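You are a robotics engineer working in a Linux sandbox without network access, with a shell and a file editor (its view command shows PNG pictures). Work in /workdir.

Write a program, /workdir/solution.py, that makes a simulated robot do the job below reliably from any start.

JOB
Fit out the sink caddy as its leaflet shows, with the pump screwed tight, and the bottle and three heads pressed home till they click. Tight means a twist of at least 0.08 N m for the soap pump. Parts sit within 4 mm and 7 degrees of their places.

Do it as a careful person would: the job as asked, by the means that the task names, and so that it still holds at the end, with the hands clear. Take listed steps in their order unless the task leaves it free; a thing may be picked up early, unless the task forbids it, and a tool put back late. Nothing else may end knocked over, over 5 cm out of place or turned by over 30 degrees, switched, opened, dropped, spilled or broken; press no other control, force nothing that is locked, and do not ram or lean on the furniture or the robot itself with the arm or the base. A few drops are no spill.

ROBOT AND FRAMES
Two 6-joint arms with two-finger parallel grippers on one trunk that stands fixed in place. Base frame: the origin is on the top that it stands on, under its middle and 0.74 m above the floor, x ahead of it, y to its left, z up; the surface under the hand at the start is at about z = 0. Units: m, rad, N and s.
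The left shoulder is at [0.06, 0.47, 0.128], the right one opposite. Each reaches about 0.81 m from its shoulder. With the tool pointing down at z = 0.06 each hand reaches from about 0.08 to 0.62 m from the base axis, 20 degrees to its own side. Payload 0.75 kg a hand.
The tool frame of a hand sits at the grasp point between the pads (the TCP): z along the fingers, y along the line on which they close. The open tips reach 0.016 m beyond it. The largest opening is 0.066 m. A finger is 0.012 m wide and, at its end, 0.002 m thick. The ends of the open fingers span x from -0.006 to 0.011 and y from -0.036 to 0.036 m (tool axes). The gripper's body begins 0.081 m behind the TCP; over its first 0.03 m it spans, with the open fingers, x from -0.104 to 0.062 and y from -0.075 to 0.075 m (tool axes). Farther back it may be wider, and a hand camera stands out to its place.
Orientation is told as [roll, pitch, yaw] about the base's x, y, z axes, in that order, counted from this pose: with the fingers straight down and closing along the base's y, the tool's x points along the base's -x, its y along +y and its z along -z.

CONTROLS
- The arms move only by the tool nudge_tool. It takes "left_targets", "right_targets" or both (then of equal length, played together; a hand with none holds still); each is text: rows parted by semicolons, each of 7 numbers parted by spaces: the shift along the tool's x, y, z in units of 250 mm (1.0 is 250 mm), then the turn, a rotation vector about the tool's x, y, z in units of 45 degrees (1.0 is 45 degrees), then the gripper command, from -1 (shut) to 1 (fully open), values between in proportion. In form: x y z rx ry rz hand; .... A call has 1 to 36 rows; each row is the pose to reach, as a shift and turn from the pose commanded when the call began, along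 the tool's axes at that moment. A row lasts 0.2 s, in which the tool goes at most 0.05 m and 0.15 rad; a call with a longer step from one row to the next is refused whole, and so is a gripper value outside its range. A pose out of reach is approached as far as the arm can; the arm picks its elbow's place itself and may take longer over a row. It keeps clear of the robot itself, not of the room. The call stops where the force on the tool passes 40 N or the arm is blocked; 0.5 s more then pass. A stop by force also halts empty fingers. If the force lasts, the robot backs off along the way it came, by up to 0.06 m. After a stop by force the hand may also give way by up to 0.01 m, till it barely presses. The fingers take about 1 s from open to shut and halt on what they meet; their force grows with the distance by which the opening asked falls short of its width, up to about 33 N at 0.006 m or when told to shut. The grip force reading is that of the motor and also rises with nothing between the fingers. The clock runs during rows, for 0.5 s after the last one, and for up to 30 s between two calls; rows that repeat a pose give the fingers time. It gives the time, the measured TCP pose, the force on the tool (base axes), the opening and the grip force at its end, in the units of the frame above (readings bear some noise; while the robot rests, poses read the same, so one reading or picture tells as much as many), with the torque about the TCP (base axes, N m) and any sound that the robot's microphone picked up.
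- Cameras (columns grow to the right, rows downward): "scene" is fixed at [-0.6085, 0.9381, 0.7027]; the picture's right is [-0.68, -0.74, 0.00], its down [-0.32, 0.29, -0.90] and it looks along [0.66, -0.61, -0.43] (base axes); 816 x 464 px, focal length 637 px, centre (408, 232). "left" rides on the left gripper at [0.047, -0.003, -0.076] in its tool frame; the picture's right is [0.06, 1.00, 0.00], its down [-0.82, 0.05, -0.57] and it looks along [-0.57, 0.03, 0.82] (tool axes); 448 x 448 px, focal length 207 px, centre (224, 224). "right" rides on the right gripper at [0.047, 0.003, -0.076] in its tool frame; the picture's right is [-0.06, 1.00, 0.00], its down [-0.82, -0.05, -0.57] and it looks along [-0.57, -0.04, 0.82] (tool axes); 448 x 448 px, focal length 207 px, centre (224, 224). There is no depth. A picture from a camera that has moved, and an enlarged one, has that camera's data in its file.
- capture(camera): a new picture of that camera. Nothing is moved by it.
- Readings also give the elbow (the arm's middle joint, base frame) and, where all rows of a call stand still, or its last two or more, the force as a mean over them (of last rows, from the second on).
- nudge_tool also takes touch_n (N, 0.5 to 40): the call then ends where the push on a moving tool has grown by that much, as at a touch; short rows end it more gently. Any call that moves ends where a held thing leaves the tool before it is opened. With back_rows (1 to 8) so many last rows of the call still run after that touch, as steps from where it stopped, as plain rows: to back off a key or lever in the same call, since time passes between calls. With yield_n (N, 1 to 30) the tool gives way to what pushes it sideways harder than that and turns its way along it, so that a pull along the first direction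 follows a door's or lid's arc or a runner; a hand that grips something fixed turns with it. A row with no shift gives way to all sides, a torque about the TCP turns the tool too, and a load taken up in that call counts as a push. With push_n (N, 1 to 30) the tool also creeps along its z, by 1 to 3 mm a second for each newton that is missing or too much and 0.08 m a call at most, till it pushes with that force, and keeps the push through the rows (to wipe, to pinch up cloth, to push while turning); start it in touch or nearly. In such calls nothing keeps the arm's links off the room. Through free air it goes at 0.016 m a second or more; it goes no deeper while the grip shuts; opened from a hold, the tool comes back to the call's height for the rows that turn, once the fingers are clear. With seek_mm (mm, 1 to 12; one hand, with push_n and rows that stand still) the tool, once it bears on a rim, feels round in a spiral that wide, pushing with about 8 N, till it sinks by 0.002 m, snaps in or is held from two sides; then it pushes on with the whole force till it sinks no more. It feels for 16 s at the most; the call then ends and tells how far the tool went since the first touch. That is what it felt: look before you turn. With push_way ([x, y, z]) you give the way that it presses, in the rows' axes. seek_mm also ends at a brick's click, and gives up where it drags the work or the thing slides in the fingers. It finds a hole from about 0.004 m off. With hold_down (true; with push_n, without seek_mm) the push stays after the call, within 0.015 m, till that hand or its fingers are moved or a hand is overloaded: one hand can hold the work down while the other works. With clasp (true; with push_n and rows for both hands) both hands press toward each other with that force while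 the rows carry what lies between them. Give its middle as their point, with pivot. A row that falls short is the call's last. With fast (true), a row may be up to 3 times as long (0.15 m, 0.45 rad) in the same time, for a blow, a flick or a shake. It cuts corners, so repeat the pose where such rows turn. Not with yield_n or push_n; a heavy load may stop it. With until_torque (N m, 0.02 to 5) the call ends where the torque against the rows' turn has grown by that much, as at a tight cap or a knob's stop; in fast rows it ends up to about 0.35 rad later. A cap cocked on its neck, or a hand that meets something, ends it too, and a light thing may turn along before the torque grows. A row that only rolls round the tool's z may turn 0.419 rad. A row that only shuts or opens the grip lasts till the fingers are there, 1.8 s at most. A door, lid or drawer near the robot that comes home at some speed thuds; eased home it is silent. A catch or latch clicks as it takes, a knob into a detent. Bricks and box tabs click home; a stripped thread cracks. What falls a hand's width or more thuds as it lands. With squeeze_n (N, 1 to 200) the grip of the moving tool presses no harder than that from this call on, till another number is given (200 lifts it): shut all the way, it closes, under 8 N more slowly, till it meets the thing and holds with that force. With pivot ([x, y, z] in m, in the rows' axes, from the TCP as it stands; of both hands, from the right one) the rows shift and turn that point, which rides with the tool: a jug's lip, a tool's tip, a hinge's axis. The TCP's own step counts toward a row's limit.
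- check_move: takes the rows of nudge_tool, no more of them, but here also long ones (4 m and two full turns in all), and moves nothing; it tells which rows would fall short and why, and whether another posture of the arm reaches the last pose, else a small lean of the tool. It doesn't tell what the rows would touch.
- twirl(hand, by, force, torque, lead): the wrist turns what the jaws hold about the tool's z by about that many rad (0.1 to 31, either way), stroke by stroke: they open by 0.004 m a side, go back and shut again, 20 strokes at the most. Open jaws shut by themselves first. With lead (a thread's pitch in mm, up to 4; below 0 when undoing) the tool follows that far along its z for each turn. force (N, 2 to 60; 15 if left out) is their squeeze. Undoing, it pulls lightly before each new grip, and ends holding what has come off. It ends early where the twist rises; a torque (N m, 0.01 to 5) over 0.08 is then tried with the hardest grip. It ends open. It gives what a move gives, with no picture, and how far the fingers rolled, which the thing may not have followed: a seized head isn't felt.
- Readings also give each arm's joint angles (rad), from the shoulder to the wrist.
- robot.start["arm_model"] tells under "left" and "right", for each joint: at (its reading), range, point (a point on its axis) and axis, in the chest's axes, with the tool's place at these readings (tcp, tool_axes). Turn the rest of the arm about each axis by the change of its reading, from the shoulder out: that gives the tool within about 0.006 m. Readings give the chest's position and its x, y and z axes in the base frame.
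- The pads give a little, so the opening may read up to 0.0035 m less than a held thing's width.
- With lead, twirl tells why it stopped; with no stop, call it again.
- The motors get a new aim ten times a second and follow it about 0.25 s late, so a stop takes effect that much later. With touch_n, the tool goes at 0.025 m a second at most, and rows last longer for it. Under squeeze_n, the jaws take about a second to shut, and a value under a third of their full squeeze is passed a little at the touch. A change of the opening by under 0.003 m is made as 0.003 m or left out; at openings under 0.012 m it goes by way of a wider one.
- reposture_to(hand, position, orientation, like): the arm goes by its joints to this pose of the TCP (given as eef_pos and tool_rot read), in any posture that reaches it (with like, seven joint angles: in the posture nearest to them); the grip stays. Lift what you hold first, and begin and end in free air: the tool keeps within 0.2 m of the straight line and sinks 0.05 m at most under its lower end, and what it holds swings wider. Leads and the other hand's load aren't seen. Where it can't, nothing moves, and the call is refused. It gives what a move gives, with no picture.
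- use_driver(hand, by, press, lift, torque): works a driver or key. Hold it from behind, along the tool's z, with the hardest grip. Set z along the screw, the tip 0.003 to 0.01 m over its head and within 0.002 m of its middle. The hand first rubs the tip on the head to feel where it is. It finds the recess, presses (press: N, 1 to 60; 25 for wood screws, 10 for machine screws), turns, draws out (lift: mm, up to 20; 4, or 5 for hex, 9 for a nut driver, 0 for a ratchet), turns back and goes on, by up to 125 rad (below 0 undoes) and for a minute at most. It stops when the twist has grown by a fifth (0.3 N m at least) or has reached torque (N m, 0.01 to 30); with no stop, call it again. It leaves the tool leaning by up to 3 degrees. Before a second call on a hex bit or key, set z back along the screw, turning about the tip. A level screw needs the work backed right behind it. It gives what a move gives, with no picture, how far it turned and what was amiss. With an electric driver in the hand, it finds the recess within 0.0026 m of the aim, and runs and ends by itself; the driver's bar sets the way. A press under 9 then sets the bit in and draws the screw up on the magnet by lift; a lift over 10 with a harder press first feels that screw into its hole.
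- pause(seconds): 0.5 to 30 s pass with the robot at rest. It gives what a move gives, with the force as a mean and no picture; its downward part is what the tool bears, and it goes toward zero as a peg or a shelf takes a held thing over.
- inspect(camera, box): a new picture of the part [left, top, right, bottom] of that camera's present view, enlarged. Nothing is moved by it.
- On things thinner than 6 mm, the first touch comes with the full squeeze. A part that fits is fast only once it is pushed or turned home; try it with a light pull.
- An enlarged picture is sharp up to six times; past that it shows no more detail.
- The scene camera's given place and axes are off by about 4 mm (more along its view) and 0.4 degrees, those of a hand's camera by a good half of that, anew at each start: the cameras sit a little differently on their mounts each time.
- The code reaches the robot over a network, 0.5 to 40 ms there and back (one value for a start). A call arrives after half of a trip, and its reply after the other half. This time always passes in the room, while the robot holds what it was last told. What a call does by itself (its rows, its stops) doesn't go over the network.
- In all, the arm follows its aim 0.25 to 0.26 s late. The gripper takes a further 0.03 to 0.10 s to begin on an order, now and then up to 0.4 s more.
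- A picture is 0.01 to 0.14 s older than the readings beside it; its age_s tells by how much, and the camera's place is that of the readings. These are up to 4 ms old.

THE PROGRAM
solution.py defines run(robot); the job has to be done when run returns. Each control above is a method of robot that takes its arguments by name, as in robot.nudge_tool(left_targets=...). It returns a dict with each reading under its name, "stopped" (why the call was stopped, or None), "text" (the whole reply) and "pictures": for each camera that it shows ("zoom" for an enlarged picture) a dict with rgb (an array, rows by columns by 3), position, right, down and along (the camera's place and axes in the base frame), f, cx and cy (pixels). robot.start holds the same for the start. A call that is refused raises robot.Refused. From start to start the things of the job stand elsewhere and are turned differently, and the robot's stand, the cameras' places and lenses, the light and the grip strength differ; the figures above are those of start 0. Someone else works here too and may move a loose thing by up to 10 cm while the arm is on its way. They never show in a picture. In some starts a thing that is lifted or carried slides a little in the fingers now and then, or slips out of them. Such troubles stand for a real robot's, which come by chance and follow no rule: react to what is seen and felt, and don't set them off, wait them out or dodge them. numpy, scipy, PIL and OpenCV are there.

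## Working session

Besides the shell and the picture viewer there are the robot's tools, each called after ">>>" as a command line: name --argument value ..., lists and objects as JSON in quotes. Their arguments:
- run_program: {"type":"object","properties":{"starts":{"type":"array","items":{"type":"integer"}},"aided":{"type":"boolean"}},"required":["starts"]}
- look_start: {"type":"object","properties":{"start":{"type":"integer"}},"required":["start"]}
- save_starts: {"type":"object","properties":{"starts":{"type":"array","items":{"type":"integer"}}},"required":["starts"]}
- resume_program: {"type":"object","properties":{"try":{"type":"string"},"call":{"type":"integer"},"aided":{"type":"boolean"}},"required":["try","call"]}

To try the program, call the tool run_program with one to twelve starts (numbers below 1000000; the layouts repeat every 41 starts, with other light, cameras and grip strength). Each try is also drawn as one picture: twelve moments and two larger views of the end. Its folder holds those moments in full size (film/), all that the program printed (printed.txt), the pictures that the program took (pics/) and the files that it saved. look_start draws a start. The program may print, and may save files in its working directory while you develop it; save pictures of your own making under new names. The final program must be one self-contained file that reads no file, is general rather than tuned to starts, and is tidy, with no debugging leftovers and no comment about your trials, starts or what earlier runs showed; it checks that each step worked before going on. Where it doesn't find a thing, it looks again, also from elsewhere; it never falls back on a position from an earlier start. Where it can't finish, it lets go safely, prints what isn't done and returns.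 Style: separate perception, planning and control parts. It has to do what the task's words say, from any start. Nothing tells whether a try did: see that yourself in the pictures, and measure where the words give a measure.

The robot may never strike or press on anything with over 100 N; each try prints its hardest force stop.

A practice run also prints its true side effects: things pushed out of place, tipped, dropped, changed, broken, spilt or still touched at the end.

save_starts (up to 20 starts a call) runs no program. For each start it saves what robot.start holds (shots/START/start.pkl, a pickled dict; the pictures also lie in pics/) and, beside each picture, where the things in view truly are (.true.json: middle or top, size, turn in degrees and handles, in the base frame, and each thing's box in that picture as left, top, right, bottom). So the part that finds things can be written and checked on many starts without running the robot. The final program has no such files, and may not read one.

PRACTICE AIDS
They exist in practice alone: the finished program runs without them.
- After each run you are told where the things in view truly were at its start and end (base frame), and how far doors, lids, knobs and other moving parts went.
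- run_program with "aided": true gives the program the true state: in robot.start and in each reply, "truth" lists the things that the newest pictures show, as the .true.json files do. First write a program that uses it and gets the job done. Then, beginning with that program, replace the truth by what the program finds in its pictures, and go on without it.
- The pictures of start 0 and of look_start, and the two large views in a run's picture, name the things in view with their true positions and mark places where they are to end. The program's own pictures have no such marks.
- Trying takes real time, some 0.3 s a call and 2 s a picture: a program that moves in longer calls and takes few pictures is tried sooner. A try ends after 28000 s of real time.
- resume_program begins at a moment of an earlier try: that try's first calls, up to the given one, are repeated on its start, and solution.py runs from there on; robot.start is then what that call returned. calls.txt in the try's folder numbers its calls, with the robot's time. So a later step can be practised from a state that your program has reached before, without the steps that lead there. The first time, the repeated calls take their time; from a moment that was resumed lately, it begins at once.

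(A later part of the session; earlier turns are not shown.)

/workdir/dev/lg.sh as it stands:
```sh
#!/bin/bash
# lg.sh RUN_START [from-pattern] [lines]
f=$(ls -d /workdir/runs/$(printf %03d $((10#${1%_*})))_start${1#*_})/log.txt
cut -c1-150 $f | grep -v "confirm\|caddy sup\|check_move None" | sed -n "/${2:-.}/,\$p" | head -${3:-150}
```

```bash
cd /workdir; dev/lg.sh 45_23 | head -120
```

```text
CHECKPOINT pump 323 t 475.4 cpu 0
   seat right lean 1 up 0.0 cost 0.04 [ 427.18 -144.2   119.17]
  [1] pump sup 0.89 seen 250 moved [-0.1  0.3 -2.1] mm [ 0.2 -0.6  0. ] deg
  [2] pump sup 0.89 seen 310 moved [-0.3 -0.1  0.2] mm [-0.1 -0.1  0.1] deg
   eased in [ 0.27 -0.24 -0.48] [ 0.1 -0.5 -1.4]
   grasp gap 0.0327
   bear 2.0 [-0.62 -0.03  3.74] [-4.1 -3.3  3.2] 0.0327
   bear 0.5 [-0.64 -0.25  4.02] [-3.69 -2.35 -0.04] 0.0327
  [3] snap down
  [6] bottle sup 1.00 seen 272 moved [ 1.1  0.5 -0.3] mm [ 0.8 -1.4  1.1] deg
  [7] pump sup 0.87 seen 504 moved [-0.   0.  -0.1] mm [ 0.  -0.  -0.1] deg
   misfit [3.52 0.29 1.45]
CHECKPOINT released 349 t 509.0 cpu 2
   seat right lean 0 up 0.0 cost 0.04 [ 426.44 -144.12  116.7 ]
  [8] pump sup 0.89 seen 250 moved [ 0.1  0.  -0.1] mm [-0.2 -0.1  0. ] deg
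  [9] pump sup 0.96 seen 312 moved [ 0.3 -0.3  0.5] mm [-0.1 -0.1 -0.3] deg
   eased in [ 0.16 -0.41  0.21] [ 1.2  0.7 -1.1]
   grasp gap 0.0327
   bear 10.0 [-0.61  0.16 -1.3 ] [-0.22  0.44  6.18] 0.0327
   bear 14.0 [-0.63  0.12 -1.41] [-1.12 -0.4  12.23] 0.0327
   bear 18.0 [-0.44  0.29 -1.48] [-1.04  0.1  16.69] 0.0327
   bear 22.0 [-0.36  0.39 -1.6 ] [-0.66  0.44 23.45] 0.0327
   bear 26.0 [-0.32  0.34 -1.69] [-1.74 -0.63 23.9 ] 0.0327
   bear 30.0 [-0.23  0.33 -1.6 ] [-0.6   0.12 27.98] 0.0327
   bear 34.0 [-0.11  0.12 -2.07] [ 0.12  0.59 28.19] 0.0324
   bear 38.0 [-0.32 -0.26 -5.86] [ 1.44  2.37 27.95] 0.0321
   bear 0.5 [ 0.06 -0.09 -5.46] [-1.24 -0.4   3.63] 0.0321
  [10] snap down
  [13] bottle sup 1.00 seen 288 moved [-0.4  0.6 -0.2] mm [ 0.9 -1.1 -0.6] deg
  [14] pump sup 0.87 seen 496 moved [0.1 0.  0.5] mm [0.  0.1 0.1] deg
   misfit [3.88 0.38 2.72]
   turning [ inf 0.03]
   turn right lean 0 up 0.0 cost 0.03 [ 426.46 -144.61  121.  ]
  [15] pump sup 0.90 seen 250 moved [-0.6  0.6 -0.7] mm [-0.   0.7  0. ] deg
  [16] pump sup 0.94 seen 280 moved [-0.3  0.1  0.1] mm [-0.   0.2 -0.1] deg
   eased in [1.36 2.08 2.48] [2.  1.7 0.2]
   call 397 twirl it has come off its thread and is still held {'heard': 'pop', 'fingers rolled': 1.047, 'strokes': 1}
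  [19] bottle sup 1.00 seen 268 moved [-1.   1.5  0.7] mm [1.5 1.3 0.5] deg
  [20] pump sup 0.86 seen 492 moved [0.  0.  0.1] mm [ 0.  -0.  -0.3] deg
   misfit [4.66 0.44 3.11]
   seat right lean 1 up 0.0 cost 0.04 [ 426.54 -143.71  118.33]
  [21] pump sup 0.86 seen 250 moved [-0.1 -0.3  0.1] mm [-0.2  0.1 -0.1] deg
  [22] pump sup 0.93 seen 294 moved [-0.2  0.2  0.2] mm [-0.   0.2 -0.1] deg
   eased in [0.02 0.14 0.62] [ 1.7  2.5 -0.5]
   grasp gap 0.0327
   bear 10.0 [-0.37 -0.16 -0.53] [-0.24 -0.15  7.19] 0.0327
   bear 14.0 [-0.28  0.02 -0.6 ] [-0.45 -0.24 13.26] 0.0327
   bear 18.0 [-0.1  -0.11 -0.98] [-0.28 -0.03 16.54] 0.0327
   bear 22.0 [ 0.05  0.11 -1.09] [ 1.16  0.89 21.84] 0.0327
   bear 26.0 [-0.16 -0.16 -1.29] [-0.88 -0.67 22.79] 0.0327
   bear 30.0 [-0.47 -0.72 -2.86] [ 0.38  0.34 25.44] 0.0324
   bear 34.0 [-0.35 -0.81 -4.06] [-1.   -0.94 28.01] 0.0324
   bear 38.0 [-0.64 -0.59 -8.46] [-0.31  0.07 28.68] 0.0321
   bear 0.5 [-0.31 -0.74 -7.97] [-2.23 -1.59  5.37] 0.0321
  [23] snap down
  [26] bottle sup 1.00 seen 252 moved [-0.9 -0.6 -0.5] mm [-1.9  1.7  0.4] deg
  [27] pump sup 0.85 seen 496 moved [-0.1 -0.   0.7] mm [-0.1 -0.1 -0.3] deg
   misfit [4.2  0.18 1.04]
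TROUBLE 436 the pump does not sit right yet
CHECKPOINT pump 436 t 599.7 cpu 3
   seat right lean 14 up 0.0 cost 0.07 [ 424.7  -145.2   117.09]
  [28] pump sup 0.89 seen 302 moved [ 0.3  0.3 -0.7] mm [-0.5  0.5 -0.4] deg
  [29] pump sup 0.98 seen 292 moved [-0.6  0.1  0.1] mm [0.  0.5 0.1] deg
   eased in [-0.45 -0.52  0.13] [0.9 0.  1.9]
   grasp gap 0.0321
   bear 2.0 [1.9  0.63 3.26] [1.6 2.8 5. ] 0.0321
   bear 0.5 [1.81 0.63 3.36] [3.3  2.61 4.11] 0.0321
  [30] snap down
  [33] bottle sup 0.99 seen 340 moved [ 0.3 -0.2 -0.3] mm [-1.2  1.2 -0.1] deg
  [34] pump sup 0.92 seen 608 moved [ 0. -0. -0.] mm [-0.   0.   0.1] deg
   misfit [3.29 0.32 0.19]
CHECKPOINT released 459 t 622.4 cpu 4
   turning [ inf 0.03]
   turn right lean 0 up 0.0 cost 0.03 [ 425.63 -143.58  120.94]
  [35] pump sup 0.89 seen 250 moved [ 0.5 -0.2 -1. ] mm [-0.1  0.9 -0.1] deg
  [36] pump sup 0.92 seen 286 moved [-0.3  0.5  0.2] mm [-0.   0.1 -0.1] deg
   eased in [ 0.6  -0.42  0.63] [ 0.2  0.5 -0.8]
   call 472 twirl None {'fingers rolled': 4.992, 'strokes': 3}
   call 473 twirl None {'fingers rolled': 4.992, 'strokes': 3}
   call 474 twirl the twist at the wrist rose to the torque asked for {'fingers rolled': 2.81, 'strokes': 3}
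TROUBLE 482 the caddy is not where it was expected
CHECKPOINT pump 542 t 790.0 cpu 8
CHECKPOINT released 542 t 790.0 cpu 9
CHECKPOINT pump head 542 t 790.0 cpu 9
   route pump head seat 0.77
   pick right lean 0 up 0.0 cost 0.71 [ 424.85 -351.63   19.99]
  [38] pump head sup 0.99 seen 182 moved [-0.9 -0.3 -0. ] mm [-0.  -0.   0.2] deg
  [39] pump head sup 0.99 seen 212 moved [-0.1  0.2 -0. ] mm [ 0. -0.  0.] deg
   eased in [-0.23  0.18 -0.19] [0.2 0.5 0.6]
   grasp gap 0.0238
  [40] pump head in the hand sup 1.00 seen 160 moved [ 0.6  0.2 -0.7] mm [ 0.4  2.  -0.3] deg
CHECKPOINT picked 556 t 808.6 cpu 10
   route pump head seat 0.06
   seat right lean 1 up 0.0 cost 0.06 [ 427.05 -143.82  145.21]
  [41] pump head in the hand sup 0.95 seen 162 moved [ 0.  -0.4  0.3] mm [1.6 0.4 0.5] deg
  [44] pump sup 0.91 seen 644 moved [ 1.1  0.3 -2. ] mm [ 1.  -0.4  0.4] deg
  [45] pump head sup 0.95 seen 518 moved [ 0.  -0.4  0.4] mm [ 0.3 -0.3  0.1] deg
   at 4.0 [ 0.68 -0.18 16.03] [2.8 3.3 0.6]
   at 0.0 [-0.7   0.3  12.19] [1.1 0.4 1.3]
   at -3.0 [ 0.36 -0.78  8.73] [0.7 0.9 3.6]
   bear 2.0 [ 0.04 -1.53  7.55] [ 0.2 -0.1  0.8] 0.0238
   bear 2.0 [-0.77 -0.67  7.56] [-3.1 -2.   0. ] 0.0238
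   bear 3.5 [ 0.7  -0.08  6.91] [0.7 0.3 2.6] 0.0238
   bear 5.0 [-0.45 -0.8   5.49] [-1.5 -2.3  2. ] 0.0238
   bear 4.3 [ 0.42 -0.29  5.05] [-1.9 -1.9  1.8] 0.0238
   bear 5.8 [ 0.87 -0.43  4.27] [1.9 1.4 7.9] 0.0238
   bear 10.0 [-0.22 -0.29  4.14] [ 0.75 -0.12  9.46] 0.0238
   bear 14.0 [-0.17 -0.06  3.92] [ 0.44 -0.04 13.5 ] 0.0238
   bear 18.0 [-0.25 -0.05  3.83] [-0.34 -0.33 15.91] 0.0238
   bear 22.0 [-0.81 -0.6   3.36] [-0.85 -0.89 19.01] 0.0238
   call 581 nudge_tool None {'heard': 'snap'}
   bear 26.0 [-0.64 -0.01 -0.46] [ 0.38 -0.15 21.99] 0.0238
   bear 0.5 [0.07 0.34 0.24] [-1.84 -2.28  1.25] 0.0238
  [46] snap down
  [49] pump sup 0.95 seen 471 moved [-0.4 -0.6  0.4] mm [0.1 0.4 0.4] deg
  [50] pump head sup 0.96 seen 576 moved [-0.2 -0.2  0.6] mm [0.1 0.3 0.1] deg
   misfit [0.16 0.26 0.95]
CHECKPOINT released 591 t 856.1 cpu 11
```

```bash
cd /workdir; wc -l dev/src/*; cat dev/src/85_skills*
```

```text
   300 dev/src/00_head.py
    47 dev/src/10_shapes.py
   137 dev/src/15_parts.py
   158 dev/src/20_kinematics.py
   199 dev/src/30_vision.py
   112 dev/src/35_calibration.py
   172 dev/src/40_detection.py
   154 dev/src/45_world.py
   205 dev/src/50_space.py
   223 dev/src/55_regrasp.py
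   214 dev/src/70_control.py
   145 dev/src/80_explore.py
   358 dev/src/85_skills.py
   179 dev/src/90_job.py
  2603 total


# ======================================================================================
# Control: picking up, setting down and fitting
# ======================================================================================

DABS = np.array([(0, 0), (0, 0), (0.8, 0), (-0.8, 0), (0, 0.8), (0, -0.8)]) * MM


def circling(force, turns):
    """Forces for successive rows: steadily downward, with a small part that goes round."""
    angle = np.arange(6 * turns) * 60 * DEG
    sway = min(0.4 * force, 2.0) * np.c_[np.cos(angle), np.sin(angle), 0 * angle]
    return np.vstack([sway, np.zeros((2, 3))]) - force * UP


class Fitter(Explorer):
    """The skills of the job. Each raises Trouble when what it sees or feels is not as planned."""

    def view_of(self, hand, shape, T):
        outline = apply(T, shape.centre + 1.15 * (shape.points - shape.centre))
        return [self.rig.close_up(self.rig.station(hand.side), outline)]

    def check(self, guess, name, views):
        SHOW(name, guess, views, self)  #DEV
        if guess.support < 0.55:
            raise Trouble(f"the {name} is not where it was expected")

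    def look_at(self, hand, thing, reach):
        """Refines the pose of a thing that rests on the table or stands in another."""
        views = self.view_of(hand, thing.shape, thing.pose)
        guess = self.world.refine(thing, views, self.blockers(thing), reach)
        self.check(guess, thing.name, views)
        self.world.put(thing, guess.pose)

    def load_guess(self, hand, shift_doubt, turn_doubt, slide=0.0, turn=0.0):
        """The part in the hand; it can only slide and turn between the pads."""
        load, tool = hand.load, hand.tool
        prior = certainty((shift_doubt, 0.5 * MM, shift_doubt), (1.5 * DEG, turn_doubt, 1.5 * DEG), tool[:3, :3])
        T = raised(tool, -slide) @ shift(z=10 * MM) @ spin(1, turn) @ shift(z=-10 * MM) @ load.pose
        return Guess(load.shape, T, prior, apply(inverse(load.pose), 10 * MM * UP))

    def look_at_load(self, hand):
        """Checks that the part is still in the hand and finds how it sits there."""
        part = hand.load.part
        if not hand.holds():
            raise Trouble(f"the {part.name} has slipped out of the fingers")
        views, best = self.view_of(hand, part.shape, hand.tool @ hand.load.pose), None
        for slide, turn in itertools.product((0, 7 * MM, 14 * MM), np.array([0, -12, 12, -25, 25]) * DEG):
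            if best is None or best.support < 0.75:
                guess = self.load_guess(hand, 2 * MM, 4 * DEG, slide, turn)
                fit([guess], views, narrowing(6 * MM), self.blockers(part))
                best = guess if best is None or guess.support > best.support + 0.05 else best
        self.check(best, part.name + " in the hand", views)
        hand.load.pose = inverse(hand.tool) @ best.pose

    def draw_back(self, hand, tool, distance, upward):
        """Takes the hand to the tool pose and back from there, as far as the arm has room."""
        poses = np.array([hand.arm.backed(tool, share * distance, upward) for share in (0, 0.25, 0.5, 0.75, 1)])
        q, room = hand.arm.solve(poses)
        possible = (room > -0.02) & self.space(hand).fits_arm(q, 0)
        self.rig.slide(hand, *poses[:1 + np.argmin(np.r_[possible[1:], False])])

    def close_in(self, hand, part, stance):
        """Takes the open fingers from the hover to both sides of the part."""
        self.rig.slide(hand, hand.arm.backed(part.pose @ stance.hold.tool, 30 * MM, stance.upward))
        self.look_at(hand, part, 3 * MM)
        self.rig.grip(hand, stance.hold.gap)
        self.ease_in(hand, part.pose @ stance.hold.tool, stance.upward)

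    def ease_in(self, hand, tool, upward):
        for distance, rounds in ((18 * MM, 2), (4 * MM, 1), (0, 3)):
            miss = self.rig.ease(hand, hand.arm.backed(tool, distance, upward), rounds, 1 * MM)
        LOG("   eased in", miss * 1e3, hand.force)  #DEV
        if length(miss) > 5 * MM:
            raise Trouble("the fingers met something on their way in")

    def grasp(self, hand, part, hold, T):
        """Shuts the fingers on the part that stands at T."""
        self.rig.pinch(hand, part.kind.soft)
        LOG("   grasp gap", hand.gap)  #DEV
        least = 0.5 * hold.width if part.kind.soft else max(hold.width - 6 * MM, 1 * MM)
        if not least < hand.gap < hold.width + 2 * MM:
            self.rig.grip(hand, hold.gap)
            raise Trouble(f"the fingers did not get hold of the {part.name}")
        held = inverse(hand.tool) @ T
        held[1, 3] -= apply(held, apply(hold.tool, 10 * MM * UP))[1]
        hand.load = Load(part, hold, held, hand.gap)

    def approach(self, part, stance):
        """Brings a hand's open fingers to both sides of a part; returns the hand."""
        hand = self.rig.hands[stance.side]
        self.go(self.rig.other(hand), PARKED)
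        part.pose = stance.place
        self.remap()
        self.go_to(hand, hand.arm.backed(stance.tool, HOVER, stance.upward))
        if part.rider_of is self.world.block:
            self.look_at(hand, part.rider_of, 6 * MM)
        self.look_at(hand, part, 6 * MM)
        self.rig.check_reach(hand, part.pose @ stance.hold.tool)
        self.close_in(hand, part, stance)
        return hand

    def take(self, part, stance):
        hand = self.approach(part, stance)
        self.grasp(hand, part, stance.hold, part.pose)
        part.pose = part.rider_of = part.packed = None
        self.remap()
        return hand

    def pick(self, part, stance):
        depth = part.depth
        hand = self.take(part, stance)
        self.draw_back(hand, raised(hand.tool, depth), 20 * MM, 1)
        self.look_at_load(hand)

    def tool_for(self, hand, place):
        return hand.arm.within_reach(place @ inverse(hand.load.pose), place[:3, 3], 4 * DEG)

    def let_go(self, hand, stance, carrier, tool):
        """Leaves the part on the carrier (None for the table), centred at this pose of the tool."""
        part = hand.load.part
        part.pose, part.rider_of = tool @ hand.load.pose, carrier
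        self.withdraw(hand, stance, tool)

    def withdraw(self, hand, stance, tool):
        """Opens the fingers as wide as there is room, centres them at the tool pose and draws them back."""
        hand.load = None
        gap, wide = stance.hold.gap, min(stance.hold.gap + 12 * MM, OPEN)
        roomy = self.space(hand).with_gap(wide).fits_hand(hand.q[None], 4 * MM)[0]
        self.rig.grip(hand, wide if roomy else gap)
        self.rig.ease(hand, tool, 2, 2 * MM)
        self.draw_back(hand, tool, HOVER, stance.upward)
        self.rig.grip(hand, OPEN)
        self.remap()

    def set_down(self, hand, stance):
        part = hand.load.part
        self.go_to(hand, hand.arm.backed(self.tool_for(hand, raised(stance.place, 8 * MM)), 20 * MM, 1))
        self.look_at_load(hand)
        for height, rounds in ((6 * MM, 1), (2 * MM, 2), (-1.5 * MM, 1)):
            miss = self.rig.ease(hand, self.tool_for(hand, raised(stance.place, height)), rounds)
        LOG("   set down miss", miss * 1e3, hand.force)  #DEV
        self.let_go(hand, stance, None, hand.tool)
        part.pose = stance.place
        self.look_at(hand, part, 6 * MM)

    def put_away(self, hand):
        """Lowers the load onto open table, however it hangs in the fingers, and lets go."""
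        drop = max(apply(hand.load.pose, hand.load.part.shape.points)[:, 2].max(), 17 * MM)
        tools = np.array([shift(*spot[:2], drop + 2 * MM) @ spin(2, yaw * DEG) @ DOWNWARD
                          for spot in open_spots(self.terrain) for yaw in (0, 90, -90)]).reshape(-1, 4, 4)
        q, room = hand.arm.solve(raised(tools, 40 * MM))
        good = (np.minimum(room, hand.arm.solve(tools)[1]) > 0.1) & self.space(hand).allows(q, 15 * MM)
        if not good.any():
            raise Trouble(f"there is no room for the {hand.load.part.name}")
        self.go(hand, q[np.argmax(good)])
        with suppress(Trouble):
            self.rig.slide(hand, tools[np.argmax(good)], touch_n=5)
        self.go(hand, hand.q)
        hand.load = None
        self.rig.grip(hand, OPEN)
        self.draw_back(hand, hand.tool, HOVER, 1)

    def hand_over(self, giver, giving, taking):
        part, taker = giver.load.part, self.rig.other(giver)
        self.go(taker, PARKED)
        self.go_to(giver, self.tool_for(giver, giving.place))
        self.look_at_load(giver)
        T = giver.tool @ giver.load.pose
        self.go_to(taker, taker.arm.backed(T @ taking.hold.tool, 2 * HOVER, 0))
        for distance, reach in ((HOVER, 5 * MM), (30 * MM, 3 * MM)):
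            self.rig.slide(taker, taker.arm.backed(T @ taking.hold.tool, distance, 0))
            views = self.view_of(taker, part.shape, T)
            guess = Guess(part.shape, T, certainty(reach / 2, 1.5 * DEG))
            fit([guess], views, narrowing(reach), self.blockers(part))
            self.check(guess, part.name + " in the other hand", views)
            T = guess.pose
        self.rig.grip(taker, taking.hold.gap)
        self.ease_in(taker, T @ taking.hold.tool, 0)
        self.grasp(taker, part, taking.hold, T)
        self.withdraw(giver, giving, giver.tool)
        self.draw_back(giver, giver.tool, HOVER / 2, 0)
        self.look_at_load(taker)
        self.go(giver, PARKED)

    def watch(self, hand, points, tools):
        """Takes the other hand to where it sees the points, clear of this one at these tool poses."""
        watcher = self.rig.other(hand)
        centres, radii = arm_balls(hand.arm, np.vstack([hand.q, hand.arm.solve(np.array(tools))[0]]))
        space = Space(watcher.arm, self.terrain, (centres.reshape(-1, 3), np.tile(radii, len(centres)) + 0.025))
        blockers = Solids.joined([POLE.solids, arm_solids(hand.arm, hand.q, hand.gap), *self.blockers()])
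        self.go(watcher, best_view(space, watcher.q, points, blockers, (hand.tool @ hand.arm.mount)[:3, 3]))

    def site_views(self, hand, part, T):
        """Both hand cameras' views of the caddy and of the part, which is about at T. If the caddy
        has shifted, the model follows it."""
        caddy = self.world.caddy
        site = np.vstack([apply(place, part.shape.points) for place in (T, self.world.seat_of(part))])
        targets = np.vstack([site + 12 * MM, site - 12 * MM]), apply(caddy.pose, CADDY.points * 1.1)
        stations = [self.rig.station(h.side) for h in (hand, self.rig.other(hand))]
        views = [self.rig.close_up(station, points) for station in stations for points in targets]
        guess = refit(caddy, caddy.pose, views[1::2], self.blockers(caddy), 9 * MM)
        self.check(guess, caddy.name, views[1::2])
        self.world.put(caddy, guess.pose)
        return views

    def fit_site(self, views, part, guess, reach):
        """Fits the part's guess, its parent and the caddy at once, as the first camera's arm reckons them."""
        parent, caddy = part.parent, self.world.caddy
        guesses = {caddy: Guess(CADDY, caddy.pose, certainty((reach, reach, 0.7 * MM), (0.15 * DEG, 0.15 * DEG, 7 * reach)))}
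        if parent is not caddy:
            guesses[parent] = Guess(parent.shape, parent.pose, certainty((reach / 2, reach / 2, 1 * MM), 2 * DEG))
        guesses[part] = guess
        fit(list(guesses.values()), views, narrowing(reach), self.blockers(*guesses),
            {views[-1].station: certainty(1 * MM, 0.15 * DEG)})
        for thing, fitted in guesses.items():
            self.check(fitted, thing.name, views)
        self.world.put(caddy, levelled(guesses[caddy].pose))
        if parent is not caddy:
            self.world.put(parent, guesses[parent].pose)

    def over_seat(self, hand, place):
        """The posture that holds the load a little above its entry, aside from whatever stands close."""
        steps = [spin(2, heading * DEG)[:3, 0] * aside * MM for aside in (0, 4, 8, 12) for heading in range(0, 360, 45)]
        tools = [self.tool_for(hand, shift(*step) @ raised(place, hand.load.part.entry + 15 * MM)) for step in steps]
        q, room = hand.arm.solve(np.array(tools))
        free = sum(self.space(hand).allows(q, margin) & (room > -0.02) for margin in (4 * MM, 7 * MM))
        return q[np.argmax(free)]

    def offer(self, hand, stance):
        """Brings the held part to just over its seat; returns its pose when seated."""
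        part = hand.load.part
        variant = inverse(self.world.seat_of(part)) @ stance.place
        self.go(hand, self.over_seat(hand, stance.place))
        self.look_at_load(hand)
        rim = apply(self.world.seat_of(part), ring(part.entry + 6 * MM, 0.03, count=12))
        self.watch(hand, rim, [stance.tool, hand.arm.backed(stance.tool, HOVER, stance.upward)])
        guess = self.load_guess(hand, 1.5 * MM, 3 * DEG)
        self.fit_site(self.site_views(hand, part, guess.pose), part, guess, 4 * MM)
        hand.load.pose = inverse(hand.tool) @ guess.pose
        return self.world.seat_of(part) @ variant

    def height_over(self, hand, place):
        return (hand.tool @ hand.load.pose)[2, 3] - place[2, 3]

    def bear_on(self, hand, place, lead, forces):
        """Bears on the mouth of the held part, aimed at the place from lead below where it is. The
        aim gives way where the caddy guides the part; elsewhere it is steered back to the middle."""
        load, part, height = hand.load, hand.load.part, self.height_over(hand, place)
        mouth = part.kind.mouth * UP
        aside = (apply(hand.tool @ load.pose, mouth) - apply(place, mouth)) * [1, 1, 0]
        if part.parent is self.world.caddy and not part.kind.soft:
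            load.trim = aside / 2 * (height < part.entry - 4 * MM)
        else:
            load.trim = np.clip(load.trim - aside / 2, -3 * MM, 3 * MM)
        there = shift(*load.trim) @ raised(place, height - lead)
        end = apply(there, part.shape.centre * UP) - part.shape.centre * UP + mouth
        self.rig.bear(hand, self.tool_for(hand, there), end, forces)
        LOG("   bear", round(-forces[-1][2], 1), (apply(hand.tool @ load.pose, mouth) - apply(place, mouth)) * 1e3, hand.force, hand.gap)  #DEV

    def back_out(self, hand, place):
        part = hand.load.part
        self.rig.slide(hand, self.tool_for(hand, raised(place, part.entry + 15 * MM)), speed=0.04)
        part.rider_of = None
        raise Stuck(f"the {part.name} does not go in")

    def enter(self, hand, place, rim):
        """Dabs the held part at its opening, whose rim it meets at this height, till it is in."""
        self.rig.ease(hand, self.tool_for(hand, raised(place, rim + 8 * MM)))
        for dab in DABS:
            for height, rounds in ((4 * MM, 5), (0, 1), (-3 * MM, 1)):
                self.rig.ease(hand, self.tool_for(hand, raised(place @ shift(*dab), rim + height)), rounds)
                LOG("   at", round(height * 1e3, 1), ((hand.tool @ hand.load.pose)[:3, 3] - place[:3, 3]) * 1e3, hand.force)  #DEV
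            if self.height_over(hand, place) > rim - 2.5 * MM:
                self.bear_on(hand, place, 1.5 * MM, circling(2.5, 2))
            if self.height_over(hand, place) < rim - 2.5 * MM:
                return
        self.back_out(hand, place)

    def sink(self, hand, place):
        """Lets the held part down with a light, circling push till it stops; returns its height."""
        part, height, force, stalls = hand.load.part, self.height_over(hand, place), 2.0, 0
        while stalls < (3 if height > (7 if part.fastening else 2) * MM else 1) and height > -4 * MM and force < 13:
            sliding = force == 2 and 20 * MM < height < part.entry - 5 * MM
            lead = np.clip(height - 18 * MM, 2 * MM, 7 * MM) if sliding else 1.5 * MM
            self.bear_on(hand, place, lead, circling(force, 1 if sliding else 2))
            sunk, height = height - self.height_over(hand, place), self.height_over(hand, place)
            if sunk > 0.8 * MM:
                force, stalls = max(force - sunk / (2 * MM), 2.0), 0
            else:
                force, stalls = force + 1.5, stalls + (hand.force[2] > 3)
        return height

    def press(self, hand, place, latches):
        """Pushes on the held part, harder and harder, till so many latches have clicked in all."""
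        force = 10
        with suppress(Trouble):
            while self.rig.latches < latches and force < 50 and hand.force[2] < 35 \
                    and self.height_over(hand, place) > -5 * MM:
                self.bear_on(hand, place, 0, np.array([-force * UP] * 4))
                force += 4
        return self.rig.latches >= latches

    def push_home(self, hand, place):
        """Takes the held part, which has entered, to its seat."""
        part = hand.load.part
        latches, part.rider_of = len(self.world.latched()) + (not part.fast), part.parent
        if self.sink(hand, place) > 9 * MM and self.rig.latches < latches:
            self.back_out(hand, place)
        if part.fastening == "click":
            part.fast = self.press(hand, place, latches)

    def release(self, hand, stance, place):
        """Takes the push off the held part, which is about at the place, and lets go of it there."""
        part = hand.load.part
        if part.kind.soft:
            self.rig.ease(hand, self.tool_for(hand, raised(place, 0.5 * MM)), 4, 0.8 * MM)
        else:
            self.bear_on(hand, place, 0, np.array([-0.5 * UP] * 3))
        SNAP(self, hand, "down")  #DEV
        self.let_go(hand, stance, part.parent, self.tool_for(hand, raised(place, self.height_over(hand, place))))

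    def insert(self, hand, stance):
        part = hand.load.part
        place = self.offer(hand, stance)
        for rim in sorted({part.entry, part.entry - part.kind.mouth}, reverse=True):
            self.enter(hand, place, rim)
        self.push_home(hand, place)
        self.release(hand, stance, place)

    def press_again(self, part, stance):
        """Takes hold of the top part of a stack and presses on it for a latch that has let go."""
        hand = self.take(part, stance)
        part.rider_of, place = part.parent, hand.tool @ hand.load.pose
        self.press(hand, place, len(self.world.latched()))
        self.release(hand, stance, place)
        return hand

    def screw(self, part, stance):
        """Turns the part down its thread till it is tight or a latch lets go. Returns the hand."""
        hand, latches = self.approach(part, stance), self.rig.latches
        for _ in range(5):
            if not part.fast and self.rig.latches >= latches:
                part.fast = self.rig.twirl(hand, by=5.0, force=20, torque=0.15, lead=1.5)
        self.go(hand, hand.q)
        self.withdraw(hand, stance, hand.tool)
        return hand

    def verify(self, hand, part):
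        """Finds out how a part stands in or on its parent."""
        views = self.site_views(hand, part, part.pose)
        guess = self.world.find_over_seat(part, views, self.blockers(part))
        guess = Guess(part.shape, guess.pose, certainty(2 * MM, 3 * DEG))
        self.fit_site(views, part, guess, 4 * MM)
        self.world.put(part, guess.pose)
        self.remap()
        LOG("   misfit", np.array(self.world.misfit(part)) / [MM, MM, DEG])  #DEV
```

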